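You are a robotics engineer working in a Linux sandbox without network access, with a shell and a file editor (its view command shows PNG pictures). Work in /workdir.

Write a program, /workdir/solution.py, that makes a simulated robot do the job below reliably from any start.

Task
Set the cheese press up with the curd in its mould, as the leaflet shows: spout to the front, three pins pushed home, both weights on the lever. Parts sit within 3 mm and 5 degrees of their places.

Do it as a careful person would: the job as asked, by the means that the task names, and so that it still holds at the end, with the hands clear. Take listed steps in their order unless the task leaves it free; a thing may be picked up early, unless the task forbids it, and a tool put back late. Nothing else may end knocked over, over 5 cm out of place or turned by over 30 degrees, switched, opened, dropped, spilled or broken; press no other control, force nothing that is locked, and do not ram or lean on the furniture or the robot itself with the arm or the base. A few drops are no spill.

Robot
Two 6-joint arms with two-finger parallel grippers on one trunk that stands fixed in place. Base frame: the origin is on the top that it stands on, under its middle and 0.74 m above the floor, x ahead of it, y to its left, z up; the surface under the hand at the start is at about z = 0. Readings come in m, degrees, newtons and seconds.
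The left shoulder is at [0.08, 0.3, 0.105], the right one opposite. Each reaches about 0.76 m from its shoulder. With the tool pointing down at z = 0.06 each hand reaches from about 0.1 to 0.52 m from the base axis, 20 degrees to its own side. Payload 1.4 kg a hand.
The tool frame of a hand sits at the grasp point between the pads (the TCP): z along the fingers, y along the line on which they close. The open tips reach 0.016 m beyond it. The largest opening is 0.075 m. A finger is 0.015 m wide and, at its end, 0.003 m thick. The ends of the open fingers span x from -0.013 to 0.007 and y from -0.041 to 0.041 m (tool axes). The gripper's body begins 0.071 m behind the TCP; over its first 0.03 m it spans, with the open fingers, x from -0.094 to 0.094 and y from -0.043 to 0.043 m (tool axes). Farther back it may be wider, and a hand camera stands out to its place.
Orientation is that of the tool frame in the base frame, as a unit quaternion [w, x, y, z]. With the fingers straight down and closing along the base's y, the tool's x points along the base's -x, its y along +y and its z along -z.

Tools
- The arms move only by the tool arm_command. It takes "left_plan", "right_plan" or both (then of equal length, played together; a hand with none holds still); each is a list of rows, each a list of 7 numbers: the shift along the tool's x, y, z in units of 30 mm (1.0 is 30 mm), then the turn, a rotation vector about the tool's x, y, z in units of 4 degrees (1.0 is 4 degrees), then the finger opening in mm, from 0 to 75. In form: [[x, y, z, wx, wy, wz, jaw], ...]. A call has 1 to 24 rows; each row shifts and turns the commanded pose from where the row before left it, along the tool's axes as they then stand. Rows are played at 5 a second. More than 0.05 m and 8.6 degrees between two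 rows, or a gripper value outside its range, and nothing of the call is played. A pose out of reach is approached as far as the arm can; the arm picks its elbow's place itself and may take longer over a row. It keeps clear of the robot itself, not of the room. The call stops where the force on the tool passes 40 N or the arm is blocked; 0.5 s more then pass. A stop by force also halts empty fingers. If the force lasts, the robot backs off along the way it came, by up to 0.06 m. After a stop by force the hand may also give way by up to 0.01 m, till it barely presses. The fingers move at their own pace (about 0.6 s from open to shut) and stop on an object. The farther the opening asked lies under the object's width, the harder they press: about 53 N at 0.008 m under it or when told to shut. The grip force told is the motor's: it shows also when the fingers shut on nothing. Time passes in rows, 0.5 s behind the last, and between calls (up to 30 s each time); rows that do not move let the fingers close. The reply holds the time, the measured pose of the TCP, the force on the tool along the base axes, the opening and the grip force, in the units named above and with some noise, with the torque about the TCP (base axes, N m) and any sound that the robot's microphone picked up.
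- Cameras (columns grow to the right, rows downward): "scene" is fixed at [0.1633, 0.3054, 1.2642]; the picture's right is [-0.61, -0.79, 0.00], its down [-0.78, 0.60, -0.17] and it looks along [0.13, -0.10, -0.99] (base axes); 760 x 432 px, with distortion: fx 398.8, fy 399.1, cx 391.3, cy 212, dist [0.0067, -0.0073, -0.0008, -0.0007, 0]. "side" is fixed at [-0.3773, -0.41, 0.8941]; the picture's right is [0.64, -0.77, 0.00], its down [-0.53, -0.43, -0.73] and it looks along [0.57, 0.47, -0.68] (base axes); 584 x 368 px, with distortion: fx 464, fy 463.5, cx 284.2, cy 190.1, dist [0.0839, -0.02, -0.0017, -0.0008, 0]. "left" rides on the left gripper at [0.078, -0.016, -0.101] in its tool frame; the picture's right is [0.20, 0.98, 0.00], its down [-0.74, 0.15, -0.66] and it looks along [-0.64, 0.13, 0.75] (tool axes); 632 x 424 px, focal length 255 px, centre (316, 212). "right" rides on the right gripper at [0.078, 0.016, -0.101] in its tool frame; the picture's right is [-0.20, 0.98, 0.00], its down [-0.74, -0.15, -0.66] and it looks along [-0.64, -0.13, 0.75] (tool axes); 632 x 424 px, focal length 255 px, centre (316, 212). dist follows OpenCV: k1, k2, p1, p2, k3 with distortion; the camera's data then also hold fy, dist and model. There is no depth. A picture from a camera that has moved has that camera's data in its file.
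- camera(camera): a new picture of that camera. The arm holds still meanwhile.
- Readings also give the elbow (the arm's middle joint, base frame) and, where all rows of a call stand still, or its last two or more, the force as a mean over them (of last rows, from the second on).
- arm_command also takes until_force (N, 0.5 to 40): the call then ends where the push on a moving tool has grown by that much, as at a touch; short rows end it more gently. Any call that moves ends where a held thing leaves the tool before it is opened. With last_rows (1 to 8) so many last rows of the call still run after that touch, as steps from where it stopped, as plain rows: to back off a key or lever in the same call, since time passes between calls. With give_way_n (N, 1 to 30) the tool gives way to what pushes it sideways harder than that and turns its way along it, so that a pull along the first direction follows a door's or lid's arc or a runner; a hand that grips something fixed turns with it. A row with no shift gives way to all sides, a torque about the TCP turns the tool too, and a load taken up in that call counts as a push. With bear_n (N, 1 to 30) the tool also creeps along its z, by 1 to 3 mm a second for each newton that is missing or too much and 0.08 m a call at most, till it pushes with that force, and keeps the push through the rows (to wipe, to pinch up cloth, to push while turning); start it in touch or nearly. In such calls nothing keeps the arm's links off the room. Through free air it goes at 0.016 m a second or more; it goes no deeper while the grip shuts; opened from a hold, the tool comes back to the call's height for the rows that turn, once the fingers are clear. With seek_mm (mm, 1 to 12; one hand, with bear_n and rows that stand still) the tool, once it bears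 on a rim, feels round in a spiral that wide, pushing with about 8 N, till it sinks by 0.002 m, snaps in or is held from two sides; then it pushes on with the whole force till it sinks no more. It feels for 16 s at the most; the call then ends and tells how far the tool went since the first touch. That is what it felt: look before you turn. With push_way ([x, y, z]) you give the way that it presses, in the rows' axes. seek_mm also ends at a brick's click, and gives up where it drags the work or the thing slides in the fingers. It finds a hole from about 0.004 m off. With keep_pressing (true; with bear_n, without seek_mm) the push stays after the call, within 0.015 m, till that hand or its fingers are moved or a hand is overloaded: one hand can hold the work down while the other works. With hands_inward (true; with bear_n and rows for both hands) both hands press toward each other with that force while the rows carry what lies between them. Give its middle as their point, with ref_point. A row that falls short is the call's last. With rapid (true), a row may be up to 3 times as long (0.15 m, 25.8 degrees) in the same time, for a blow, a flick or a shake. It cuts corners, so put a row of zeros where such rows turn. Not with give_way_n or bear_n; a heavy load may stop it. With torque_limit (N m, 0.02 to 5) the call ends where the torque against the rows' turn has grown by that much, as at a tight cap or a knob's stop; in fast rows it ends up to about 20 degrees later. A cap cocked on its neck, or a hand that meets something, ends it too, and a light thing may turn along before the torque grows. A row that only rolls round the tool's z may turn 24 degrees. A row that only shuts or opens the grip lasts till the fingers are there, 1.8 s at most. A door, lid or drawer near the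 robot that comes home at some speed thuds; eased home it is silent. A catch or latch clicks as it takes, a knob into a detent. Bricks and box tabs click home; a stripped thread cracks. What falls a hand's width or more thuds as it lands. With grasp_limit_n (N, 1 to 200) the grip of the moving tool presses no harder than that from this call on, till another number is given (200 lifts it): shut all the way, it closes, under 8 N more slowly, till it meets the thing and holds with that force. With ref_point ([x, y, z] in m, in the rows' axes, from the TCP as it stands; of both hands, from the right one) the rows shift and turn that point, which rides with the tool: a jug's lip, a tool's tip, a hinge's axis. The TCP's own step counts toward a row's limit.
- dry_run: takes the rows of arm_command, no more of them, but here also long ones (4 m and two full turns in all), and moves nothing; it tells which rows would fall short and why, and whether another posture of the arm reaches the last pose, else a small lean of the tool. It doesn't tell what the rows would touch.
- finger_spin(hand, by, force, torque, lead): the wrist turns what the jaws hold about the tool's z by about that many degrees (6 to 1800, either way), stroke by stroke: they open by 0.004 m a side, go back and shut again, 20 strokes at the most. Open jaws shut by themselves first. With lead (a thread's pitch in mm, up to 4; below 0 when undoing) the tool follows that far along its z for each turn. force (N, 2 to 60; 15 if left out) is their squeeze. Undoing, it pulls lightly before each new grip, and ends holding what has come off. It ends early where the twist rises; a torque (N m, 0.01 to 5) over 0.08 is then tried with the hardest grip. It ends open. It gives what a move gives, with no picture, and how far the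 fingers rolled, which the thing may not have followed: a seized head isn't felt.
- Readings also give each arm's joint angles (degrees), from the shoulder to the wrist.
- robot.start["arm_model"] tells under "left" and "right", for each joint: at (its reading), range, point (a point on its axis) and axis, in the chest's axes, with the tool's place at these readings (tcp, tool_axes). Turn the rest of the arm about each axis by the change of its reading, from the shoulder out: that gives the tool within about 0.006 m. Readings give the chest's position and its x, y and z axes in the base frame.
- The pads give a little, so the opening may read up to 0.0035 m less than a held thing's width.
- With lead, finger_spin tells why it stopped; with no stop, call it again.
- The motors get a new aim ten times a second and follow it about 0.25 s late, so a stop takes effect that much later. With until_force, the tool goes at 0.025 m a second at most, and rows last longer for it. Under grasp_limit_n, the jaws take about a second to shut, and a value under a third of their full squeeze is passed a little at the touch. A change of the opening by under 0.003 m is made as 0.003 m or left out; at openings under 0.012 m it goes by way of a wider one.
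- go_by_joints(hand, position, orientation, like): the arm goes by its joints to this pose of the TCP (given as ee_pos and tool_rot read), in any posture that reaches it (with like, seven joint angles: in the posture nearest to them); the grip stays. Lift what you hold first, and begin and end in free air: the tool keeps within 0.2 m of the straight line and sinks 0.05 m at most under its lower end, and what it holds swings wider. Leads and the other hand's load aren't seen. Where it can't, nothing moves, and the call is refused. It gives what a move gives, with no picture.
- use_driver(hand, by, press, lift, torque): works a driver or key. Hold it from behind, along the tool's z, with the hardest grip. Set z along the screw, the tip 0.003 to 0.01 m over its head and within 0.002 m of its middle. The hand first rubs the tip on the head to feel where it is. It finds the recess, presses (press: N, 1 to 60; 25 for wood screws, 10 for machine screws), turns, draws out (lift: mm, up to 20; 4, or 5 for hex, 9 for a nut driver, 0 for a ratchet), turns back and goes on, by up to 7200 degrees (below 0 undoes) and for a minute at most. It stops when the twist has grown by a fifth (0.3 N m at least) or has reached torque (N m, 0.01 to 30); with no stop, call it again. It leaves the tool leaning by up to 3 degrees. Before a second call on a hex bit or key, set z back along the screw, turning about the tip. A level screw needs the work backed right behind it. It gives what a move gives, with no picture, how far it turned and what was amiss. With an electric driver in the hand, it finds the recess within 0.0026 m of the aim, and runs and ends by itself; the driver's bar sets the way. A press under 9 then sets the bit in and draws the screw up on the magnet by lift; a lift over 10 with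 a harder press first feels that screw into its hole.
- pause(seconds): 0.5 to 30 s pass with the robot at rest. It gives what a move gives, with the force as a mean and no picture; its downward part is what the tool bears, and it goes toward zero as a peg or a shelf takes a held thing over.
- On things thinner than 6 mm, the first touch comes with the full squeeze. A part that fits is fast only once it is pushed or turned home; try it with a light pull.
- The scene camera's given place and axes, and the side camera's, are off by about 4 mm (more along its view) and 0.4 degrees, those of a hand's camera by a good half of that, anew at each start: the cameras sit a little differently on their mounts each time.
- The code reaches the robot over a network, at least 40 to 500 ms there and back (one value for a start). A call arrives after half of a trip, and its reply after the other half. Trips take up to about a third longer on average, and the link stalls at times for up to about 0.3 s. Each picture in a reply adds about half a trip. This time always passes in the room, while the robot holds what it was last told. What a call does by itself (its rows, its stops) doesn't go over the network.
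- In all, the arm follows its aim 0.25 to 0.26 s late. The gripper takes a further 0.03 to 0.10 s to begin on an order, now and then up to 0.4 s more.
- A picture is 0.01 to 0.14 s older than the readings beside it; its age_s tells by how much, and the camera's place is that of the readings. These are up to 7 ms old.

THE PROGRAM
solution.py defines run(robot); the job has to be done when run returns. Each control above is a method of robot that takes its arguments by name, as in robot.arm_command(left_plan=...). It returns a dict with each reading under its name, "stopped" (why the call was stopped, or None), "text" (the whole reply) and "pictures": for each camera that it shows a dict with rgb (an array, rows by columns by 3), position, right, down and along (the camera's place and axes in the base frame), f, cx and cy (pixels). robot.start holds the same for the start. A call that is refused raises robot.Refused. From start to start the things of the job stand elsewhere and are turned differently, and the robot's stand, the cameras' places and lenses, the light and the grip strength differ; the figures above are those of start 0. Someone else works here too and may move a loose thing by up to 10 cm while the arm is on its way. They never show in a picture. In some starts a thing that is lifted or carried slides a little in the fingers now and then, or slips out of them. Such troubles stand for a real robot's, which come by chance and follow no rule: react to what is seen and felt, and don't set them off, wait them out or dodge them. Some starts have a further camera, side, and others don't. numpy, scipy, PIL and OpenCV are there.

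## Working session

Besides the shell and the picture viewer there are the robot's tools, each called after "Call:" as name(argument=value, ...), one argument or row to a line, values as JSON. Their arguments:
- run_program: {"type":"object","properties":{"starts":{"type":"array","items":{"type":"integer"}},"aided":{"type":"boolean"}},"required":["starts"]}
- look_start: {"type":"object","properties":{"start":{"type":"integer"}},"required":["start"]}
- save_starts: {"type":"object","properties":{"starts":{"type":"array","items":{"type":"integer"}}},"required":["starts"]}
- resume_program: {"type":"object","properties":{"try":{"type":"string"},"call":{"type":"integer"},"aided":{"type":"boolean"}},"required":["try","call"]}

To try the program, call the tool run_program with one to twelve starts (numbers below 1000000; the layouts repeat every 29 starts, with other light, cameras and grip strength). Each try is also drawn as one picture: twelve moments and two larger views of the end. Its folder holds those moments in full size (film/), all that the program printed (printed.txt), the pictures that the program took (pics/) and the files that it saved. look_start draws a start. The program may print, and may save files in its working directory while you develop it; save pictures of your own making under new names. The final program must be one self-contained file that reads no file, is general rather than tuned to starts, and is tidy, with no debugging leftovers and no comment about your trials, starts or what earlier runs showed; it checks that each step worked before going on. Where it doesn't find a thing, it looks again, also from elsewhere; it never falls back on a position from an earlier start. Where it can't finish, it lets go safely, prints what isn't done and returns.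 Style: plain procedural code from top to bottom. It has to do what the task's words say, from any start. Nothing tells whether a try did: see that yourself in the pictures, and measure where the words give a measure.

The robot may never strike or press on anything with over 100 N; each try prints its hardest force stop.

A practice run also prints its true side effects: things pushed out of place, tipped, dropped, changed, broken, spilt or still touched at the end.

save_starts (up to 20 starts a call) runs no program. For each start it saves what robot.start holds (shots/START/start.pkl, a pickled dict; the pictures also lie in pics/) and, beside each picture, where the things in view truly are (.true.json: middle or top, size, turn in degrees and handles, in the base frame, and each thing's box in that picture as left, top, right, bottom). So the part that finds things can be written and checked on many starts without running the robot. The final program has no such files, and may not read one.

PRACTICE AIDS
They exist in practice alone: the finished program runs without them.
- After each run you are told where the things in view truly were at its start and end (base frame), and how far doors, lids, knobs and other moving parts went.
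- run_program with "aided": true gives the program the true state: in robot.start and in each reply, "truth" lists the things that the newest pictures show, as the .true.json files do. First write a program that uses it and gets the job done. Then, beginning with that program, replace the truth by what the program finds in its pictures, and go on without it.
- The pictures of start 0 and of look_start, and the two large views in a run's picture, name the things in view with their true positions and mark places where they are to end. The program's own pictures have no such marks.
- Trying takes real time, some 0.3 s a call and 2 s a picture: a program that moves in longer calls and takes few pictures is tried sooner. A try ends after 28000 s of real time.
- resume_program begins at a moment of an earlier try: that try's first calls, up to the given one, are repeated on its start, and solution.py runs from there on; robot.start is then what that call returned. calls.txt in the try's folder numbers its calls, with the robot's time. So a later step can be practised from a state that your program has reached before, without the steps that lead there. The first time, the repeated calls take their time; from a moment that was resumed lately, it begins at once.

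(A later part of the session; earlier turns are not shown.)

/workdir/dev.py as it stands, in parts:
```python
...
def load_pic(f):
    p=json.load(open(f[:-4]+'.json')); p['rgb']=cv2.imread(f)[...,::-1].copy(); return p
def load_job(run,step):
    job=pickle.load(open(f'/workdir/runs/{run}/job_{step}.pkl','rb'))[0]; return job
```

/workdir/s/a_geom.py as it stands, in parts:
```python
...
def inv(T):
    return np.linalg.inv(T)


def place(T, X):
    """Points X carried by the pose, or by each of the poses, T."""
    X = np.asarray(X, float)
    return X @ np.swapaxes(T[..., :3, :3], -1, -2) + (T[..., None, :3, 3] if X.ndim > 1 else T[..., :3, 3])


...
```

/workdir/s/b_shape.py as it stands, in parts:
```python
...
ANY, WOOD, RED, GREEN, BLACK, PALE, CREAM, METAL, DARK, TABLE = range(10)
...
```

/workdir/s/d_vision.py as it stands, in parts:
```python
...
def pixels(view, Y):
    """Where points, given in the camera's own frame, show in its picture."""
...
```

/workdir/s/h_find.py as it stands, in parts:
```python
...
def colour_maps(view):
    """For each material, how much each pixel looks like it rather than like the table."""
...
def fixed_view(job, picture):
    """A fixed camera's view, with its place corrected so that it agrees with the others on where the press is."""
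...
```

```bash
cd /workdir; cat s/c_parts.py; sed -n 1,60p s/d_vision.py
```

```text
# ---------------------------------------------------------------- the things of the job (sizes in millimetres)

POST_Y, BASE_TOP, SHOULDER, LOW_HOLE, HIGH_HOLE = 100.2, 22.0, 140.0, 152.3, 205.6
PIVOT_Y, PIVOT_Z, PEG_Y, PEG_SEAT = 114.0, 13.1, -121.1, 14.3
DOWN = pose(R=np.diag([-1.0, 1.0, -1.0]))
SPOUT = shifted(join(drum(7, 0, 28.6, METAL, OUTLINE, 1.6), rim(5.1, 28.6, 1, -1, BLACK)), at(-54, 0, 11.1) @ ry(-93))


def press_shape():
    S = [box(-67, 67, -139.6, 139.6, 0, BASE_TOP, WOOD, radius=2), cross_hole(12.5, POST_Y, HIGH_HOLE, 4.1)]
    for s in (1, -1):
        S += [box(-22.6, 22.6, s * POST_Y - 17.7, s * POST_Y + 17.7, 17, SHOULDER, WOOD, radius=1.5), cross_hole(12.5, s * POST_Y, LOW_HOLE, 4.1),
              hull(slab(7.6 * s, 12.5 * s, 88.4, 112, 138) + slab(7.6 * s, 12.5 * s, 88.4, 112, 222.3) + slab(7.6 * s, 10.7 * s, 90.2, 110.2, 225), WOOD)]
        for u in (1, -1):
            S += [shifted(drum(3.9, 20, 30.5, WOOD), at(42.9 * u, 42.9 * s, 0)), shifted(rim(3.5, 22.8, 1, 1, ANY), at(54.1 * u, 127.3 * s, 0))]
    return join(*S, hull(slab(-12.5, 12.5, -112, -88.4, 138) + slab(-12.5, 12.5, -112, -88.4, 170.5) + slab(-10.7, 10.7, -110.2, -90.2, 173.2), WOOD),
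                shape(solids=[solid(slab(-12.5, 12.5, 87, 113.4, 138) + slab(-12.5, 12.5, 87, 113.4, 191))]),
                block(-12.5, 12.5, -112, -88.4, 138, 173.2), block(-12.5, 12.5, 88.4, 112, 138, 225))


def tray_shape():
    inside = [rim(r, z, 1, out, METAL, NOOK) for r, z, out in ((52.9, 4.5, -1), (34, 4.5, -1), (34, 8.6, -1), (36.1, 8.6, 1))]
    return join(tube(52.9, 56, 3.9, 18, METAL), *inside, SPOUT, dict(drum(56, 0, 3.9, METAL), edges=np.zeros((0, 15))), block(-56, 56, -56, 56, 0, 18, 56))


def beam_shape():
    S = [box(-23, 23, -130, 130, 0, 24, WOOD, CREASE)]
    for z, up in ((24, 1), (0, -1)):
        S.append(rim(8.25, z, up, -1, WOOD))
        sides = join(line((13.6, -12.7, z), (13.6, 12.7, z), up * UP, (-1, 0, 0), WOOD), line((-13.6, 12.7, z), (13.6, 12.7, z), up * UP, (0, -1, 0), WOOD))
        S += [shifted(sides, at(0, y, 0) @ rz(turn)) for y in (POST_Y, -POST_Y) for turn in (0, 180)]
    return join(*S, cross_hole(23, POST_Y, 12, 4.1), cross_hole(23, -POST_Y, 12, 4.1))


def lever_shape():
    body = hull([(x, y, z) for x in (-7, 7) for y, z in ((136, 0), (136, 27.5), (93.7, 27.5), (-136, 10.5), (-136, 0))], WOOD, CREASE)
    body['edges'] = body['edges'][np.sum(body['edges'][:, 6:9] * body['edges'][:, 9:12], 1) < 0.9]
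    peg = join(drum(3.55, 13, 54.6, ANY, OUTLINE, 1.5), drum(12, 11.1, PEG_SEAT, ANY))
    return join(body, cross_hole(7, PIVOT_Y, PIVOT_Z, 4.15), shifted(peg, at(0, PEG_Y, 0)), *[block(-7, 7, y, y + 68, 0, z) for y, z in ((68, 27.5), (0, 25), (-68, 20), (-136, 15))])


def leaflet_shape():
    sheet = hull([(x, y, z) for y in (-212, 212) for x, z in ((-94, 0), (-92, 0), (57, 262), (59, 262))], PALE)
    return join(sheet, shifted(block(0, 40, -212, 212, 0, 303), at(-94, 0, 0) @ ry(30)), block(0, 97, -212, 212, 0, 160))


def pinches(spots, z, width, leans, frame=np.eye(4), floor=3.0, cost=0.0, best_lean=20):
    """Grips at these spots along the frame's x: closing along its y, leaning about that, with the tips above the floor.
    Each is the tool's pose, the width between the pads and a cost."""
    out = []
    for x in spots:
        for lean in leans:
            c, s = np.cos(np.radians(lean)), np.sin(np.radians(lean))
            height = max(z, floor + 5 * c + max(7 * s, -6 * s))
            out.append((frame @ at(x, 0, height) @ ry(-lean) @ DOWN @ at(0, 0, -11), width, cost + (x / 130) ** 2 + ((lean - best_lean) / 110) ** 2))
    return out


def side_pinches(z, width, leans):
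    """Grips across a round part for when it has tipped over."""
    return pinches([0], z, width, [s * lean for s in (1, -1) for lean in leans], floor=-99, best_lean=0)


def flat_pinches(spots, thickness):
    """Grips on a long part's top and bottom faces, with the tool level. They can be taken only in the air."""
    return [grip for y in spots for side in (90, -90) for roll in (90, -90)
            for grip in pinches([0], -2, thickness, range(-45, 46, 15), at(0, y, thickness / 2) @ rz(side) @ rx(roll), -99, (y / 200) ** 2, 0)]


def filling(form):
    """Balls (x, y, z, radius) that fill a shape's blocks."""
    balls = []
    for B, half, corner in form['blocks']:
        r = min(half.min(), 12 * MM)
        steps = [np.linspace(r - h, h - r, int(np.ceil((h - r) / max(r, 7 * MM) * 1.1)) + 1) for h in half]
        P = np.stack(np.meshgrid(*steps), -1).reshape(-1, 3)
        if corner:
            P[:, :2] *= np.minimum(1, (corner - r) / np.maximum(np.linalg.norm(P[:, :2], axis=1), 1e-9))[:, None]
        balls.append(np.c_[place(B, P), np.full(len(P), 1.15 * r)])
    return np.vstack(balls)


def kind(form, turns=(0,), grips=(), squeeze=200, rests=(np.eye(4),), righting=29):
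    """A sort of thing: its shape, the turns that leave it the same, its grips, how hard it may be squeezed (N),
    how it can lie, and the greatest slant from which it rights itself."""
    poses, widths, costs = (np.array([grip[k] for grip in grips], float) for k in range(3))
    return {'shape': form, 'balls': filling(form), 'turns': rz(np.array(turns, float)), 'rests': rests, 'righting': righting,
            'grips': poses, 'widths': widths, 'costs': costs, 'squeeze': squeeze}


def catalogue():
    round_, leans, steep, upright = range(0, 360, 15), range(-40, 51, 5), (-60, -50, -40, 50, 60), np.eye(4)
    by_rim = [grip for a in range(0, 360, 15) if abs(a - 90) > 35 for turn in (0, 180)
              for grip in pinches([0], 0, 3, range(-10, 41, 10), rz(a) @ at(0, 54.4, 0) @ rz(turn) @ at(-4, 0, 0), 6.5)]
    by_head = [grip for turn in (0, 180) for grip in pinches([0], 0, 16, range(-30, 36, 5), at(-27, 0, 0) @ rz(turn), -5.5, best_lean=0)]
    by_head += [(rx(roll) @ at(0, 0, 3) @ G, width, cost + 0.7) for roll in (-22, 22) for G, width, cost in by_head[::2]]
    beam_grips = pinches(range(-90, 91, 15), 10, 46, leans, rz(90), 4) + flat_pinches((-50, -25, 25, 50), 24)
    lever_grips = [grip for turn in (90, -90) for grip in pinches(range(-75, 76, 15), 11, 14, leans, rz(turn), 3)] + flat_pinches((50, 62), 25)
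    by_peg = [grip for turn in (0, 180) for grip in pinches([0], 30, 7, range(-10, 51, 5), at(0, PEG_Y, 0) @ rz(turn), cost=0.7)]
    by_mould = pinches([0], 52, 66, [*range(-10, 46, 5), *steep]) + side_pinches(42, 66, (72, 84, 96))
    by_curd = pinches([0], 45, 58, [*range(0, 41, 5), *steep]) + side_pinches(32, 58, (72, 84, 96))
    by_knob = pinches([0], 24, 28, range(-10, 46, 5)) + side_pinches(24, 28, (68, 80, 92)) + side_pinches(5, 58, range(90, 151, 15))
    by_cap = pinches([0], 63, 40, [*range(-10, 50, 5), *steep, 70, 80, -70, -80], floor=56) + side_pinches(66, 40, (90, 105))
    by_stem = side_pinches(20, 16, range(55, 146, 15)) + side_pinches(40, 16, range(70, 116, 15))
    pin = join(box(-39, -11.5, -7.9, 7.9, -7.8, 7.8, RED, CREASE, 1), shifted(drum(3.95, -13, 39, WOOD, OUTLINE, 2.5), ry(90)))
    return {
        'press': kind(press_shape()),
        'tray': kind(tray_shape(), grips=by_rim),
        'mould': kind(tube(29.5, 33, 0, 78, PALE, OUTLINE, 1.1), round_, by_mould, 20, (upright, at(-39, 0, 33) @ ry(90))),
        'curd': kind(drum(28.2, 0, 58, CREAM, OUTLINE, 4.2), round_, by_curd, 5.2, (upright, at(0, 0, 6), at(-29, 0, 28.2) @ ry(90))),
        'follower': kind(join(drum(29.1, 0, 9.8, GREEN, CREASE, 0.6), drum(13.9, 9, 34, GREEN, OUTLINE, 1.5)), round_, by_knob,
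                         rests=(upright, at(-9, 0, 29.6) @ ry(122), at(0, 0, 34) @ ry(180)), righting=57),
        'beam': kind(beam_shape(), (0, 180), beam_grips, rests=(upright, at(-12, 0, 23) @ ry(90))),
        'pin': kind(pin, grips=by_head, rests=(at(0, 0, 8),)),
        'plunger': kind(join(drum(20, 58.4, 74, WOOD, OUTLINE, 1.6), drum(7.9, 0, 62, WOOD, OUTLINE, 3)), round_, by_cap + by_stem,
                        rests=(upright, at(-40, 0, 7.1) @ ry(77.7), at(0, 0, 74) @ ry(180)), righting=0),
        'lever': kind(lever_shape(), grips=lever_grips + by_peg, rests=(upright, *[at(-13 * s, 0, 9.6) @ rx(-1.1) @ ry(90 * s) for s in (1, -1)]), righting=0),
        'weight': kind(join(drum(26, 0, 17, BLACK, OUTLINE, 0.9), rim(4.8, 17, 1, -1, BLACK)), round_, pinches([0], 0, 52, range(-10, 51, 5), floor=2.5)),
        'leaflet': kind(leaflet_shape()),
        'plunger stand': kind(box(-28, 28, -28, 28, 0, 26, DARK), (0, 90, 180, 270)),
        'curd stand': kind(drum(40, 0, 6, PALE, OUTLINE), round_),
    }


def leaflet_step(name, sort, seat, entries, way=UP, onto=None, stop=0.0, lead=3.0, through=None):
    """A part goes to its seat on the press, or on the part of an earlier step. It comes from the given way, meets
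    openings at the entries and is let go at the stop (both in mm before the seat). The arm is soft, so it presses
    the harder the farther its aim runs ahead of the part: the lead (mm) is the most that this may be."""
    return {'name': name, 'kind': sort, 'seat': seat, 'entries': entries, 'way': np.array(way, float), 'onto': onto, 'stop': stop, 'lead': lead, 'through': through}


KINDS = catalogue()
FRONT = (-1, 0, 0)
OTHER_END_UP = {'mould': at(0, 0, 78) @ ry(180), 'curd': at(0, 0, 58) @ ry(180), 'beam': at(0, 0, 24) @ ry(180)}
MEETS = {'lever': (0, PIVOT_Y, PIVOT_Z), 'pin': (25, 0, 0), 'beam': (0, 0, 12), 'tray': (-45, 0, 9)}
LEAFLET = [
    leaflet_step('tray', 'tray', at(0, 0, BASE_TOP), (9,)),
    leaflet_step('mould', 'mould', at(0, 0, 4), (4.6,), onto='tray'),
    leaflet_step('curd', 'curd', at(0, 0, 0), (78, 62), onto='mould', stop=45),
    leaflet_step('follower', 'follower', at(0, 0, 58), (20,), onto='mould', stop=2),
    leaflet_step('beam', 'beam', at(0, 0, SHOULDER), (85, 33)),
    leaflet_step('left pin', 'pin', at(-11.8, POST_Y, LOW_HOLE - SHOULDER), (50.5,), FRONT, 'beam', lead=9),
    leaflet_step('right pin', 'pin', at(-11.8, -POST_Y, LOW_HOLE - SHOULDER), (50.5,), FRONT, 'beam', lead=9),
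    leaflet_step('plunger', 'plunger', at(0, 0, -22), (46,), onto='beam', stop=1.5),
    leaflet_step('lever', 'lever', at(0, POST_Y - PIVOT_Y, HIGH_HOLE - PIVOT_Z), (32.5,), lead=5),
    leaflet_step('lever pin', 'pin', at(-1.6, POST_Y, HIGH_HOLE), (50,), FRONT, lead=9, through='lever'),
    leaflet_step('first weight', 'weight', at(0, PEG_Y, PEG_SEAT), (41,), onto='lever', stop=1.5),
    leaflet_step('second weight', 'weight', at(0, PEG_Y, PEG_SEAT + 17), (24,), onto='lever', stop=1.5),
]


# ---------------------------------------------------------------- fitting shapes to pictures

def make_view(picture):
    U, _, V = np.linalg.svd(np.array([picture['right'], picture['down'], picture['along']], float).T)
    smooth = cv2.GaussianBlur(picture['rgb'].astype(np.float32) / 255, (0, 0), 0.6)
    return {'T': pose(picture['position'], U @ V), 'f': np.array([picture['f'], picture.get('fy', picture['f'])]),
            'c': np.array([picture['cx'], picture['cy']]) - 0.5, 'dist': np.array(picture.get('dist', np.zeros(5))),
            'lab': cv2.cvtColor(smooth, cv2.COLOR_RGB2Lab), 'size': smooth.shape[1::-1], 'arms': []}


def pixels(view, Y):
    """Where points, given in the camera's own frame, show in its picture."""
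    z = np.maximum(Y[..., 2], 1e-3)
    x, y = Y[..., 0] / z, Y[..., 1] / z
    if view['dist'].any():
        k1, k2, p1, p2, k3 = view['dist']
        r = np.minimum(x * x + y * y, 2.0)
        d = 1 + r * (k1 + r * (k2 + r * k3))
        x, y = x * d + 2 * p1 * x * y + p2 * (r + 2 * x * x), y * d + p1 * (r + 2 * y * y) + 2 * p2 * x * y
    return np.stack([x, y], -1) * view['f'] + view['c']


def hidden(eye, X, solids):
    out, D = np.zeros(len(X), bool), X - eye
    for planes in solids:
        b = D @ planes[:, :3].T
        b[np.abs(b) < 1e-9] = 1e-9
        t = -(planes[:, :3] @ eye + planes[:, 3] + 0.6 * MM) / b
        out |= np.where(b < 0, t, 0).max(1).clip(0) < np.where(b > 0, t, 1).min(1).clip(None, 1)
    return out


def contour(E, eye):
    """The edge points as the eye sees them, their outward normals, and which are outline and which a crease."""
    tangent, ray = E[:, 3:6], E[:, 0:3] - eye
    across = ray - tangent * np.sum(ray * tangent, -1, keepdims=True)
    distance = np.linalg.norm(across, axis=-1, keepdims=True)
    u, mean = across / distance, E[:, 6:9] + E[:, 9:12]
    out = np.cross(tangent, u)
    out *= np.where(np.sum(out * mean, -1, keepdims=True) < 0, -1, 1)
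    k = np.minimum(E[:, 12:13] / distance, 0.9)
    out = out * np.sqrt(1 - k * k) - u * k
    face1, face2 = np.sum(E[:, 6:9] * u, -1), np.sum(E[:, 9:12] * u, -1)
    outline = (E[:, 13] == FLANK) | ((E[:, 13] != NOOK) & (face1 * face2 < 0))
    crease = np.isin(E[:, 13], (CREASE, NOOK)) & (face1 < -0.15) & (face2 < -0.15)
    return E[:, 0:3] + E[:, 12:13] * np.where(crease[..., None], unit(mean), out), out, outline, crease


def soft(x):
    return np.clip(0.5 + x, 0, 1)


def likeness(lab, stuff):
    """How well colours suit materials, from 0 to 1. Hues are taken relative to lightness, so that shade changes little."""
    L = lab[..., 0]
    red, yellow = lab[..., 1] / (L + 16), lab[..., 2] / (L + 16)
    warm = (soft((yellow - 0.06) / 0.07) + soft((yellow + 0.14) / 0.1)) / 2 * soft((red + 0.22) / 0.1)
    return np.select([stuff == WOOD, stuff == RED, stuff == GREEN, stuff == BLACK, (stuff == PALE) | (stuff == CREAM)],
                     [warm * soft((1.3 * np.abs(yellow) + 0.1 - red) / 0.12),
                      soft((red - 0.16) / 0.12) * soft((red - 0.9 * yellow - 0.03) / 0.12),
```

```bash
cd /workdir; sed -n 60,174p s/d_vision.py; cat s/j_hands.py
```

```text
                      soft((red - 0.16) / 0.12) * soft((red - 0.9 * yellow - 0.03) / 0.12),
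                      soft((-red - 0.15) / 0.1),
                      soft((32 - L) / 10) * soft((lab[..., 2] + 14) / 6) * soft((8 - lab[..., 2]) / 6),
                      soft((L - 30) / 15) * soft((yellow + 0.27) / 0.08)], 1.0)


def visible_edges(view, camera, form, blockers, nearest=0.02):
    """The shape's edge points that a camera can see: their places, pixels, normals in the picture, and how fast they move along those."""
    E, eye, back = form['edges'], camera[:3, 3], inv(camera)
    X, out, outline, crease = contour(E, eye)
    Y = place(back, X)
    uv = pixels(view, Y)
    seen = np.flatnonzero((outline | crease) & (Y[:, 2] > nearest) & (uv > 4).all(1) & (uv < np.subtract(view['size'], 5)).all(1))
    lift = outline * (0.4 * MM + 0.42 * E[:, 12] * (E[:, 13] != FLANK))
    seen = seen[~hidden(eye, X[seen] + out[seen] * lift[seen, None], form['solids'])]
    seen = seen[np.unique(uv[seen] // 2 @ (1, 1000), return_index=True)[1]]
    seen = seen[~hidden(eye, X[seen], blockers)]
    slopes = np.stack([pixels(view, Y[seen] + 1e-5 * back[:3, k]) - uv[seen] for k in range(3)], -1) / 1e-5
    normal = unit(np.einsum('nij,nj->ni', slopes, E[seen, 3:6]))[:, ::-1] * (-1, 1)
    normal *= np.where(np.einsum('ni,nij,nj->n', normal, slopes, out[seen]) < 0, -1, 1)[:, None]
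    stride = np.maximum(0.1 / Y[seen, 2:], 1)
    return {'X': X[seen], 'uv': uv[seen], 'normal': normal * stride, 'slope': np.einsum('ni,nij->nj', normal / stride, slopes),
            'stuff': E[seen, 14:15], 'outline': outline[seen, None]}


def probe(view, camera, form, blockers, reach):
    """Colour profiles across each visible edge point of the shape, reach steps to either side.
    A step is a pixel, or more where the edge is very near the camera."""
    e = visible_edges(view, camera, form, blockers, 0.015 + 0.001 * reach)
    if len(e['X']) < 3:
        return None
    d, normal = np.arange(-2 * reach - 5, 2 * reach + 6) * 0.5, e['normal'][:, None]
    grids = [(e['uv'][:, None] + d[:, None] * normal + s * normal[..., ::-1] * (1, -1)).astype(np.float32) for s in (-1, 0, 1)]
    profile = sum(cv2.remap(view['lab'], g, None, cv2.INTER_CUBIC, borderMode=cv2.BORDER_REPLICATE) for g in grids) / 3
    step = np.linalg.norm((profile[:, 7:-3] - profile[:, 3:-7]) * (0.7, 1, 1), axis=2)
    like = np.maximum(likeness(profile[:, 1:-9], e['stuff']), likeness(profile[:, 9:-1], e['stuff']) * ~e['outline'])
    return dict(e, step=step, like=like, d=d[5:-5])


def nearest_edges(found, expected, width):
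    """For each profile, the place and the strength of the best edge near the expected place."""
    g = found['step']
    mid = g[:, 1:-1]
    where = found['d'][1:-1] + 0.25 * (g[:, :-2] - g[:, 2:]) / np.minimum(g[:, :-2] - 2 * mid + g[:, 2:], -1e-6)
    power = mid / (mid + 10) * found['like'][:, 1:-1] * ((mid >= g[:, :-2]) & (mid > g[:, 2:]) & (mid > 3))
    best = np.arange(len(g)), np.argmax(power / (1 + ((where - expected[:, None]) / width) ** 2), 1)
    return where[best], power[best]


def rough_step(found, J):
    """The step that brings most edge points onto edges, by a random search that narrows down."""
    rng = np.random.default_rng(0)
    pick = rng.permutation(len(J))[:260]
    J, g, like = J[pick], found['step'][pick], found['like'][pick]
    n, k = g.shape[1], J.shape[1]
    power = np.zeros(g.shape, np.float32)
    power[:, 1:-1] = (np.maximum(g - 2, 0) / (g + 8) * like)[:, 1:-1] * ((g[:, 1:-1] >= g[:, :-2]) & (g[:, 1:-1] > g[:, 2:]))
    root = np.linalg.cholesky(inv(J.T @ J / len(J) + np.eye(k)))
    width = max(1.5, np.sqrt(np.mean(np.sum(J * J, 1))) / 4)
    tried = np.vstack([np.zeros(k), rng.normal(size=(1500, k))])
    while True:
        S = power.copy()
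        for s in range(1, min(int(3 * width), n - 1) + 1):
            fade = np.float32(np.exp(-0.28 * (s / width) ** 2))
            S[:, s:] = np.maximum(S[:, s:], power[:, :-s] * fade)
            S[:, :-s] = np.maximum(S[:, :-s], power[:, s:] * fade)
        S[:, 0] = S[:, -1] = 0
        cells = np.clip(np.rint(2 * tried @ J.T).astype(int) + n // 2, 0, n - 1) + np.arange(len(J)) * n
        best = tried[np.argsort(0.004 * np.sum(tried ** 2, 1) - S.ravel()[cells].mean(1))[:30]]
        if width <= 1:
            return best[0]
        tried = np.vstack([best, best[rng.integers(0, 30, 600)] + rng.normal(size=(600, k)) @ root.T * width * 0.45])
        width *= 0.75


def align(views, form, blockers, about, basis, reaches):
    """The rigid move of a shape that fits it to the pictures. The basis holds its one-sigma twists about a point."""
    k = basis.shape[1]
    z = np.zeros(k)
    for reach in reaches:
        move = nudged(np.eye(4), basis @ z, about)
        back = inv(move)
        probes = [probe(view, back @ view['T'], form, [planes @ move for planes in blockers + view['arms']], reach) for view in views]
        probes = [p for p in probes if p]
        if not probes:
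            return {'move': np.eye(4), 'share': 0.0, 'count': 0, 'visible': 0, 'info': np.eye(k)}
        found = dict({key: np.concatenate([p[key] for p in probes]) for key in ('X', 'slope', 'step', 'like')}, d=probes[0]['d'])
        J = np.c_[found['slope'] @ back[:3, :3], np.cross(found['X'] - about, found['slope']) @ back[:3, :3]] @ basis
        step = rough_step(found, J) if reach > 6 else np.zeros(k)
        for width in (2.0, 1.2, 0.8, 0.8) if reach > 3 else (1.0, 0.7, 0.6, 0.6):
            where, power = nearest_edges(found, J @ step, 1.5 * width)
            miss = where - J @ step
            weight = 2 * power / (1 + (miss / width) ** 2) ** 2
            info = (J.T * weight) @ J + np.eye(k)
            step = step + np.linalg.solve(info, J.T @ (weight * miss) - z - step)
        z = z + step
    good = (np.abs(miss) < 1) & (power > 0.15)
    return {'move': nudged(np.eye(4), basis @ z, about), 'share': good.mean(), 'count': good.sum(), 'visible': len(good), 'info': info}


def finger_shape(gap):
    """The two fingers at this opening (mm) and the gripper's body, in the tool frame."""
    tip = [(6.1, 0, 14.3), (6.1, 2.55, 14.3), (-5.8, 0, 14.8), (-5.8, 2.55, 14.8)]
    knee = [(7, 0, -13), (7, 6.65, -13), (-26.6, 0, -13), (-26.6, 3, -13)]
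    root = [(7, 2.4, -45.8), (7, 20.3, -45.8), (-56.8, 2.4, -45.8), (-56.8, 12, -45.8)]
    foot = [(7, 3, -68), (7, 25, -68), (7, 25, -54), (-90, 3, -68), (-90, 18, -68)]
    parts = [shape(solids=[solid(slab(-94, 6, -45, 45, -66) + slab(-94, 6, -45, 45, -200))])]
    for s in (1, -1):
        for k, corners in enumerate((tip + knee, knee + root, root + foot)):
            part = hull((np.array(corners) + (0, gap / 2, 0)) * (1, s, 1), BLACK)
            upright = np.abs(part['edges'][:, 5]) > 0.5
            parts.append(dict(part, edges=part['edges'][(k < 2) & (upright | (part['edges'][:, 2] > 0.01))]))
    return join(*parts)


# ---------------------------------------------------------------- taking, passing on and letting go

PARK = np.array([-110.0, -10, 100, 60, 90, 0])


def parked(arm):
    return np.abs(arm['q'] - PARK).max() < 5


def park(job, arm):
    if not parked(arm):
        travel(job, arm, PARK)


def clear_view(job):
    for arm in job['arms'].values():
        if not arm['holds']:
            park(job, arm)


def in_tool_axes(arm, basis):
    return np.kron(np.eye(2), tool(arm)[:3, :3]) @ basis


def is_empty(arm):
    return arm['gap'] < max(0.5 * arm['shut'], 0.4)


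def pivoted(before, grip):
    """The tray turns about the spot where its rim is pinched. Where its spout does not show, the shift of its middle tells by how much."""
    a, b = (place(inv(G), (0, 0, 11 * MM)) for G in (before, grip))
    return grip @ rz(np.degrees(np.arctan2(b[1], b[0]) - np.arctan2(a[1], a[0])))


def look_in_hand(job, arm, views, wide=False):
    """Measures how the held thing sits in the fingers. It is taken to sit as before unless the pictures show that it slid."""
    thing, T, lasting = arm['holds'], tool(arm), len(views) > 1
    if is_empty(arm):
        raise Setback('the %s has slipped out of the fingers' % thing['kind'])
    basis = in_tool_axes(arm, loose((1.2, 0.6, 1.2), 0.7))
    fit, P = measure(job, thing, views, basis, (7, 4, 3), T[:3, 3], T @ arm['anchor'])
    if wide or fit['share'] < 0.75 or arm['gap'] < arm['shut'] - 2:
        basis = in_tool_axes(arm, loose((5, 1, 5), (2.5, 7, 2.5)))
        slid, Q = measure(job, thing, views, basis, (30, 12, 5, 3), T[:3, 3])
        if slid['count'] > 1.15 * fit['count'] + 6:
            fit, P, lasting = slid, Q, True
    if not fit['whole']:
        P = T @ pivoted(arm['anchor'], inv(T) @ P)
    log('in hand', fit['share'], fit['count'], arm['gap'], offset(inv(T) @ P @ inv(arm['grip']), np.eye(4)) * SHOW, verr(thing, P), '' if fit['whole'] else 'piv')
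    for view in views: snap(job, view, [(thing, P)])
    if fit['share'] < (0.4 if wide else 0.25) and fit['visible'] > 45:
        raise Setback('the %s is not in the fingers as it was taken' % thing['kind'])
    arm['grip'] = inv(T) @ P
    if lasting:
        arm['anchor'] = arm['grip']


def withdraw(job, arm):
    """Draws the open fingers off what they held: straight if that is easy, else by whatever small move gains most room."""
    for _ in range(3):
        T, rng = tool(arm), np.random.default_rng(4)
        ways = unit(np.vstack([UP, -T[:3, 2], UP - T[:3, 2], rng.normal(size=(300, 3))]))
        turns = np.radians(7) * rng.normal(size=ways.shape) * (np.arange(len(ways)) > 60)[:, None]
        paths = np.array([[nudged(T, share * np.r_[0.035 * way, turn]) for share in (0.1, 0.3, 0.6, 1)] for way, turn in zip(ways, turns)])
        q = joints_for(arm, paths)
        room = clearance(arm, np.nan_to_num(q), arm['gap'], obstacles(job) + arm_blocks(other(job, arm)))
        worth = (np.minimum(room, 22 * MM) + 4 * np.minimum(room - 6 * MM, 0)).sum(1) + 6 * MM * (np.arange(len(ways)) < 3)
        able = np.flatnonzero(joint_room(q).min(1) > min(joint_room(arm['q'][None])[0] - 0.5, 1))
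        if not len(able):
            return
        best = able[np.argmax(worth[able])]
        log('withdraw', best, room[best] * 1e3)
        glide(job, arm, paths[best, -1], 0.008)
        if room[best, -1] > 18 * MM:
            return


def let_go(job, arm):
    thing = arm['holds']
    thing['T'] = pose_of(job, thing)
    set_jaw(job, arm, arm['gap'] + 3)
    set_jaw(job, arm, opening(arm['width']))
    arm['holds'] = None
    if other(job, arm)['holds'] is not thing:
        thing['state'] = 'loose'
    withdraw(job, arm)


def take(job, arm, thing, G, width, view, airborne=False):
    """From the start of its approach, closes the hand on a thing."""
    basis = loose(2, 1.5) if airborne or thing['upset'] else loose((2, 2, 1.5), (0.3, 0.3, 1.5))
    path = approach(thing['T'] @ G, airborne)
    glide(job, arm, path[2])
    near = nudged(path[0], offset(path[1], path[0]) * 0.2)
    if glide(job, arm, near, until_force=9)['stopped']:
        glide(job, arm, path[2])
        raise failure(arm, 'the fingers were stopped on the way to the ' + thing['kind'])
    close = hand_view(job, arm)
    fit, T = measure(job, thing, [view, close], basis, (7, 4, 3))
    if fit['share'] < 0.7 and thing['upset']:
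        fit, T = max((fit, T), measure(job, thing, [close], loose((5, 5, 1), (0.5, 0.5, 3)), (24, 10, 4, 3)), key=lambda found: found[0]['share'])
    log('near', fit['share'], fit['count'], offset(T, thing['T']) * SHOW, verr(thing, T))
    if fit['share'] < 0.5:
        glide(job, arm, path[2])
        raise Setback('the %s is no longer where it was seen' % thing['kind'])
    thing['T'] = T
    home_in(job, arm, T @ G, 0.8 * MM, 3)
    grip = inv(tool(arm)) @ T
    set_jaw(job, arm, 0, grasp_limit_n=KINDS[thing['kind']]['squeeze'])
    if KINDS[thing['kind']]['squeeze'] < 10:
        note(job, job['robot'].pause(seconds=1.5))
    log('shut', arm['gap'], offset(tool(arm), T @ G) * SHOW)
    if not width - 4.5 - 8 * (thing['kind'] == 'curd') < arm['gap'] < width + 3.5 or arm['gap'] < 0.4:
        set_jaw(job, arm, opening(width))
        withdraw(job, arm)
        raise failure(arm, 'the fingers did not close on the %s as meant' % thing['kind'])
    centred = inv(squared(thing, G))
    centred[[0, 2], 3] += place(grip @ G, np.zeros(3))[[0, 2]]
    arm.update(holds=thing, grip=centred, anchor=centred, width=width, shut=arm['gap'])
    thing['state'] = 'held'


def fetch(job, thing, step):
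    """Picks a loose thing up; gives the arm that holds it."""
    if thing['kind'] in OTHER_END_UP and abs(thing['T'][2, 2]) < 0.7:
        worth, T = grip_worth(job, thing, step), thing['T']
        thing['T'] = T @ OTHER_END_UP[thing['kind']]
        thing['T'] = thing['T'] if grip_worth(job, thing, step) > worth else T
    for _ in range(4):
        choice = choose_grip(job, thing, step)
        if choice is None:
            clear_view(job)
            look_again(job, thing['T'])
            raise Setback('no grip on the ' + thing['kind'])
        arm, G, planned = choice['arm'], choice['G'], thing['T']
        log('grip', thing['kind'], arm['hand'], choice['worth'], 'stop' in choice, np.degrees(np.arccos(-G[2, 2])), G[:3, 3] * 1e3)
        park(job, other(job, arm))
        arm['jaw'] = opening(choice['width'])
        travel(job, arm, joints_for(arm, approach(planned @ G)[2]))
        view = hand_view(job, arm)
        relocate(job, thing, view)
        distance, angle = apart(thing['T'], planned)
        if distance < 12 * MM and angle < 7:
            break
    else:
        raise Setback('the %s keeps moving' % thing['kind'])
    take(job, arm, thing, G, choice['width'], view)
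    if not on_its_way(job, step, thing['T']):
        glide(job, arm, at(0, 0, 45) @ tool(arm))
    look_in_hand(job, arm, [hand_view(job, arm)], True)
    return arm


def lay_down(job, arm, T):
    """Sets the held thing down on the table at T. One that is tilted or awry in the fingers has to be sought again."""
    thing = arm['holds']
    park(job, other(job, arm))
    travel(job, arm, joints_for(arm, at(0, 0, 35) @ T @ inv(arm['grip'])))
    try:
        look_in_hand(job, arm, [hand_view(job, arm)])
        home_in(job, arm, at(0, 0, 5) @ T @ inv(arm['grip']), 1 * MM, 2)
        seen = T if T[2, 2] > 0.99 else None
    except Setback:
        seen = None
    glide(job, arm, at(0, 0, -1) @ T @ inv(arm['grip']), 0.002, until_force=5)
    let_go(job, arm)
    thing.update(T=seen, upset=thing['upset'] or seen is None)


def put_aside(job, arm):
    """Lays the held thing down, as upright as the grip allows."""
    G = inv(arm['grip'])
    for laid, _, _ in ways_to_lay(arm['holds'], G):
        X, worth = free_spots(job, arm, arm['holds'], G, arm['width'], laid)
        if len(X) and worth.max() > 0.2:
            log('aside', laid[2, 2], worth.max())
            return lay_down(job, arm, X[np.argmax(worth - 0.3 * np.linalg.norm(X[:, :3, 3] - tool(arm)[:3, 3], axis=1))] @ laid)
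    raise Setback('there is no room to lay the %s down' % arm['holds']['kind'])


def hand_over(job, arm, stop):
    """The other hand takes the held thing in the air; gives that arm."""
    thing, taker = arm['holds'], stop['taker']
    park(job, taker)
    travel(job, arm, joints_for(arm, stop['T'] @ inv(arm['grip'])))
    look_in_hand(job, arm, [hand_view(job, arm)])
    thing['T'] = pose_of(job, thing)
    taker['jaw'] = opening(stop['width']) + 8
    travel(job, taker, joints_for(taker, approach(thing['T'] @ stop['G'], True)[2]))
    view = hand_view(job, taker)
    fit, thing['T'] = measure(job, thing, [view], loose(4, 1.5), (16, 7, 4, 3))
    if fit['share'] < 0.5:
        raise Setback('the %s hand does not see the %s that it is to take over' % (taker['hand'], thing['kind']))
    arm['grip'] = inv(tool(arm)) @ thing['T']
    take(job, taker, thing, stop['G'], stop['width'], view, True)
    let_go(job, arm)
    park(job, arm)
    look_in_hand(job, taker, [hand_view(job, taker)], True)
    return taker


def seat_turn(job, arm, step):
    """The ease with which the arm can set the part it holds, and the part's best turn for that."""
    there = placing_ease(job, arm, arm['holds'], step, inv(arm['grip'])[None], arm['width'])[:, 0]
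    return there.max(), KINDS[step['kind']]['turns'][np.argmax(there)]


def bring(job, thing, step):
    """Gets a thing into a hand that can set it in its seat; gives that arm."""
    arm = next((arm for arm in job['arms'].values() if arm['holds'] is thing), None)
    if arm and arm['failures']:
        back_out(job, arm, step)
    for _ in range(4):
        arm = arm or fetch(job, thing, step)
        there = seat_turn(job, arm, step)[0]
        if there > 0.26 or on_its_way(job, step, pose_of(job, thing)):
            return arm
        stop = best_stop(job, arm, thing, inv(arm['grip']), arm['width'], grip_table(job, thing, step))
        log('stop', there, stop['worth'], stop.get('taker') is not None)
        if there > 0 and there + 0.15 > stop['worth']:
            return arm
        arm = put_aside(job, arm) if stop['worth'] <= 0 else hand_over(job, arm, stop) if stop['taker'] else lay_down(job, arm, stop['T'])
        if thing['T'] is None:
            raise Setback('the %s had to be put down to be taken anew' % thing['kind'])
    raise Setback('no arm can bring the %s to its seat' % thing['kind'])
```

```bash
cd /workdir; cat dev.py dbg.py | cut -c1-220; ls runs/046_start1017 runs/045_start1017 | head -50; ls runs/045_start1017/pics | head -30
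```

```text
MODE='dev'
import glob,pickle,json,time,sys,os
for f in sorted(glob.glob('/workdir/s/*.py')): exec(compile(open(f).read(),f,'exec'))
np.set_printoptions(precision=3,suppress=True,linewidth=170)
def load_truth(s):
    d={}
    for c in('scene','side','left','right'):
        p=f'/workdir/shots/{s}/pics/000_{c}.true.json'
        if os.path.exists(p):
            tr=json.load(open(p)); tr=tr if isinstance(tr,list) else tr['things']
            for t in tr: d[(t['name'],tuple(t['centre']))]=t
    return list(d.values())
def true_things(tr):
    out=[]
    for t in tr:
        n=t['name']; k=n if n in KINDS else n.split()[-1]
        if k not in KINDS: continue
        c=np.array(t['centre']);c[2]=t['foot_top_z'][0]; a=t['yaw']
        T=pose(t['centre'])@rz(a+90) if k=='pin' else pose(c)@rz(a+90)@at(13,0,0) if k=='tray' else pose(c)@rz(a+90)
        out.append({'kind':k,'T':T,'state':'loose'})
    return out
YP={s:y for y,ss in {.2206:(10,12,20,22,23),.1706:(7,27),.1206:(0,5,6,9,13,15,18,26),.0706:(4,17,19),.0206:(3,8,16,25),-.0794:(11,14,21,28),-.1794:(1,),-.2794:(2,24)}.items() for s in ss}
def draw(view,forms,rgb,s=2,im=None,col=(0,255,0),blockers=()):
    if im is None: im=cv2.resize((255*(rgb[...,::-1]/255.)**0.7).astype(np.uint8),None,fx=s,fy=s,interpolation=cv2.INTER_CUBIC)
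    for f in forms:
        pr=probe(view,view['T'],f,list(blockers)+view['arms'],2)
        if pr is None: continue
        for p in pr['uv']: cv2.circle(im,tuple(((p+0.5)*s*16-8).astype(int)),int(16*max(1,s/3)),col,-1,cv2.LINE_AA,4)
    return im
def rpose(r,h):
    w,x,y,z=r[h+'_tool_rot']; return pose(r[h+'_ee_pos'],Rotation.from_quat([x,y,z,w]).as_matrix())
def start_of(s): return pickle.load(open(f'/workdir/shots/{s}/start.pkl','rb'))
exec(open('/workdir/dbg.py').read())
def loadall(p):
    f=open(p,'rb'); D=[]
    while True:
        try: D.append(pickle.load(f))
        except EOFError: return D
def jac(h,q):
    fr=link_frames(h,q)[6]; return np.stack([offset(link_frames(h,q+1e-3*np.eye(6)[j])[6],fr)/np.radians(1e-3) for j in range(6)],1)
def scat(x,y,title,size=250,c=None):
    im=np.full((size,size,3),255,np.uint8); (x0,x1),(y0,y1)=np.nanpercentile(x,[0.5,99.5]),np.nanpercentile(y,[1,99]); c=np.arange(len(x))/len(x) if c is None else c
    for a,b,k in zip(x,y,c):
        if np.isfinite(a+b): cv2.circle(im,(int((a-x0)/(x1-x0)*(size-10)+5),int(size-5-(b-y0)/(y1-y0)*(size-30))),2,(int(255*(1-k)),60,int(255*k)),-1)
    cv2.putText(im,'%s x%.1f..%.1f y%.2f..%.2f'%(title,x0,x1,y0,y1),(2,12),0,0.38,(0,0,0),1); cv2.rectangle(im,(0,0),(size-1,size-1),(0,0,0)); return im
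def load_pic(f):
    p=json.load(open(f[:-4]+'.json')); p['rgb']=cv2.imread(f)[...,::-1].copy(); return p
def load_job(run,step):
    job=pickle.load(open(f'/workdir/runs/{run}/job_{step}.pkl','rb'))[0]; return job
import pickle
np.set_printoptions(precision=2,suppress=True,linewidth=200)
SHOW=np.array([1e3,1e3,1e3,57.3,57.3,57.3])
LOG=open('log.txt','w') if 'dev' not in globals().get('MODE','') else None
def log(*a):
    s=' '.join(('%.2f'%x if isinstance(x,float) else '['+' '.join('%.1f'%y for y in x.ravel())+']' if isinstance(x,np.ndarray) else str(x)) for x in a)
    print(s,file=LOG,flush=True)
SNAPS=[]
def snap(job,view,items):
    SNAPS.append(1); d={k:v for k,v in view.items() if k!='lab'}
    d['rgb']=(cv2.cvtColor(view['lab'],cv2.COLOR_Lab2RGB)*255).astype(np.uint8) if 'rgb' not in view else view['rgb']
    pickle.dump((d,[(t['kind'],T) for t,T in items],[(t['kind'],pose_of(job,t)) for t in job['things'] if t['T'] is not None and not any(t is u for u,_ in items)]),open('snap%03d.pkl'%len(SNAPS),'wb')); log('   snap',len
_make_view=make_view
def make_view(p): return dict(_make_view(p),rgb=p['rgb'])
_route=route
def route(job,arm,goal,m):
    p=_route(job,arm,goal,m)
    if LOG: pickle.dump((CALLS[0],strip(job),arm['hand'],goal,p),open('route.pkl','ab'))
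    return p
TRUTH={}
CALLS=[0]; CMD={}; STEP=['']
class Spy:
    def __init__(s,r):
        s.r=r; s.Refused=r.Refused; s.start=r.start
        for h in SIDE: CMD[h]=read_pose(r.start,h)
    def __getattr__(s,n):
        def f(**k):
            CALLS[0]+=1
            out=getattr(s.r,n)(**k)
            if out.get('truth') and n=='camera': TRUTH['now']=out['truth']
            if n=='arm_command':
                for h in SIDE:
                    if h+'_plan' in k:
                        for r in k[h+'_plan']: CMD[h]=CMD[h]@pose(np.array(r[:3])*0.03,Rotation.from_rotvec(np.radians(np.array(r[3:6])*4)).as_matrix())
                        P=read_pose(out,h); d,a=apart(P,CMD[h])
                        pickle.dump((CALLS[0],STEP[0],h,len(k[h+'_plan']),solve_joints(h,CMD[h]),solve_joints(h,P),out[h+'_contact_force'],out[h+'_ft_torque'],out['stopped']),open('k.pkl','ab'))
                        odd=[l for l in out['text'].split('\n') if ':' not in l[:22]]
                        if out['stopped'] or a>9 or 'short' in out['text'] or 'reach' in out['text']: log('ODD call',CALLS[0],h,d*1e3,a,solve_joints(h,P),' '.join(odd)[:260])
                        if out['stopped']: CMD[h]=P
            return out
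        return f
def strip(job): return {k:v for k,v in job.items() if k not in('robot','arms')}|{'arms':{h:dict(a,lens={k:v for k,v in a['lens'].items() if k not in('lab','rgb','maps')}) for h,a in job['arms'].items()}}
def keep(job,step):
    STEP[0]=step['name']; log('call',CALLS[0]); pickle.dump((strip(job),CALLS[0],dict(CMD)),open('job_%s.pkl'%step['name'].replace(' ','_'),'wb'))
MID={'tray':(-13,0,9),'mould':(0,0,39),'curd':(0,0,29),'follower':(0,0,17),'beam':(0,0,12),'pin':(0,0,0),'plunger':(0,0,37),'lever':(0,0,27.5),'weight':(0,0,8.5)}
def verr(thing,T):
    k=thing['kind']; p=place(T,np.array(MID[k])*MM); c=[t for t in TRUTH.get('now',[]) if t['name'].split()[-1]==k]
    if not c: return ''
    t=min(c,key=lambda t:np.linalg.norm(p-t['centre'])); a=(np.degrees(np.arctan2(T[1,0],T[0,0]))-t['yaw']-90+90)%180-90
    return 'E['+' '.join('%.1f'%x for x in (p-t['centre'])*1e3)+(' y%.1f]'%a if len(KINDS[k]['turns'])<3 else ']')
runs/045_start1017:
calls.txt
film
film.png
pics
printed.txt
solution.py

runs/046_start1017:
calls.txt
film
film.png
job_beam.pkl
job_curd.pkl
job_first_weight.pkl
job_follower.pkl
job_left_pin.pkl
job_lever.pkl
job_lever_pin.pkl
job_mould.pkl
job_plunger.pkl
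job_right_pin.pkl
job_second_weight.pkl
job_tray.pkl
k.pkl
log.txt
pics
printed.txt
route.pkl
snap001.pkl
snap002.pkl
snap003.pkl
snap004.pkl
snap005.pkl
snap006.pkl
snap007.pkl
snap008.pkl
snap009.pkl
snap010.pkl
snap011.pkl
snap012.pkl
snap013.pkl
snap014.pkl
snap015.pkl
snap016.pkl
snap017.pkl
snap018.pkl
snap019.pkl
snap020.pkl
snap021.pkl
000_left.json
000_left.png
000_right.json
000_right.png
000_scene.json
000_scene.png
000_side.json
000_side.png
005_scene.json
005_scene.png
006_side.json
006_side.png
011_left.json
011_left.png
014_left.json
014_left.png
017_left.json
017_left.png
019_left.json
019_left.png
022_left.json
022_left.png
024_left.json
024_left.png
027_left.json
027_left.png
029_left.json
029_left.png
035_right.json
035_right.png
```

```bash
cd /workdir; export OMP_NUM_THREADS=1; cat > /tmp/c1.py <<'E'
exec(open('/workdir/dev.py').read())
job=load_job('046_start1017','curd')
ims=[]
for f in ('005_scene','006_side'):
    p=load_pic('runs/046_start1017/pics/%s.png'%f); v=fixed_view(job,p); v['arms']=[]
    uv=pixels(v,place(inv(v['T']),np.array([0.415,-0.061,0.04]))).astype(int)
    m=colour_maps(v); r=36
    sl=np.s_[uv[1]-r:uv[1]+r,uv[0]-r:uv[0]+r]
    lab=v['lab']; yel=lab[...,2]/(lab[...,0]+16)
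    row=[p['rgb'][sl][...,::-1]]+[np.dstack([np.clip(x[sl]*255,0,255).astype(np.uint8)]*3) for x in (m[CREAM],m[PALE],m[TABLE],(yel+0.1)*2.5)]
    ims.append(np.hstack([cv2.resize(np.ascontiguousarray(a),None,fx=3,fy=3,interpolation=cv2.INTER_NEAREST) for a in row]))
    for dx in range(-24,25,4): 
        l=lab[uv[1],uv[0]+dx]; print(dx,l.round(0),(l[1:]/(l[0]+16)).round(2),end=' | ')
    print()
cv2.imwrite('v/a.png',np.vstack(ims))
for t in job['things']: print(t['kind'],t['state'],None if t['T'] is None else t['T'][:3,3])
E
python3 /tmp/c1.py; grep -n "search curd" runs/046_start1017/log.txt | head -20
```

```text
-24 [ 41.  -1. -16.] [-0.01 -0.28] | -20 [ 33.  -1. -15.] [-0.02 -0.3 ] | -16 [ 26.  -1. -12.] [-0.02 -0.29] | -12 [66. -1.  6.] [-0.01  0.07] | -8 [93. -1. 14.] [-0.01  0.13] | -4 [93. -1. 14.] [-0.01  0.13] | 0 [93. -2. 14.] [-0.02  0.13] | 4 [92. -1. 14.] [-0.01  0.13] | 8 [93. -2. 15.] [-0.01  0.13] | 12 [74.  0. 10.] [0.   0.11] | 16 [54. -0. -1.] [-0.   -0.02] | 20 [ 22.   0. -12.] [ 0.   -0.32] | 24 [ 22.  -1. -11.] [-0.02 -0.28] | 
-24 [ 39.  -1. -17.] [-0.02 -0.3 ] | -20 [ 40.  -1. -16.] [-0.03 -0.29] | -16 [ 39.  -1. -16.] [-0.02 -0.3 ] | -12 [42. -2. -6.] [-0.04 -0.11] | -8 [77. -2. 16.] [-0.03  0.17] | -4 [91. -3. 14.] [-0.02  0.13] | 0 [93. -2. 13.] [-0.02  0.12] | 4 [90. -2. 14.] [-0.02  0.13] | 8 [84. -2. 16.] [-0.02  0.16] | 12 [67. -2. 11.] [-0.03  0.13] | 16 [ 20.  -0. -11.] [-0.   -0.31] | 20 [ 20.  -0. -11.] [-0.01 -0.31] | 24 [ 15.  -0. -10.] [-0.   -0.33] | 
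press fixed [ 0.36 -0.27  0.  ]
leaflet fixed [ 0.63  0.01 -0.  ]
tray set [ 0.36 -0.27  0.02]
beam loose [ 0.25 -0.46 -0.  ]
lever loose [ 0.55 -0.54 -0.  ]
follower loose [ 0.05 -0.11 -0.  ]
weight loose [ 0.18 -0.63 -0.  ]
weight loose [ 0.32 -0.66 -0.  ]
pin loose [ 0.43 -0.58  0.01]
pin loose [ 0.42 -0.47  0.01]
pin loose [ 0.36 -0.53  0.01]
mould set [ 0.36 -0.27  0.03]
curd loose None
plunger loose None
plunger stand loose [0.07 0.24 0.  ]
curd stand loose None
19:search curd [27.7 28.4] [415.4 -59.9 6.0]
22:search curd stand [8.7] [539.9 -148.2 0.0]
25:search curd [41.1 40.9] [419.5 -65.6 0.1]
27:search curd stand [45.2] [236.8 -204.7 -0.1]
60:search curd [6.4 6.1] [-83.8 -6.3 -0.0]
64:search curd [4.2 4.7] [424.4 -89.4 6.0]
68:search curd [10.6 0.0] [713.7 -211.1 0.0]
71:search curd [16.3 15.3] [-94.8 -10.2 0.1]
74:search curd [30.1 48.7] [413.6 -62.3 6.2]
77:search curd [7.1 7.1] [427.7 -555.9 -0.0]
80:search curd [7.0 9.4] [250.9 382.7 6.0]
83:search curd [10.6 9.4] [200.7 -391.2 0.0]
87:search curd [16.8 28.6] [415.2 -59.7 6.0]
89:search curd stand [0.0] 
90:search curd [40.4 41.1] [415.5 -61.4 6.0]
92:search curd stand [29.6] [417.6 -62.8 0.0]
161:search curd [20.5 0.0] [195.0 -430.8 -0.0]
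163:search curd stand [12.3] [10.6 0.3 -0.0]
164:search curd [19.4 13.9] [-11.1 -921.2 0.0]
166:search curd stand [37.6] [237.1 -204.7 -0.1]
```

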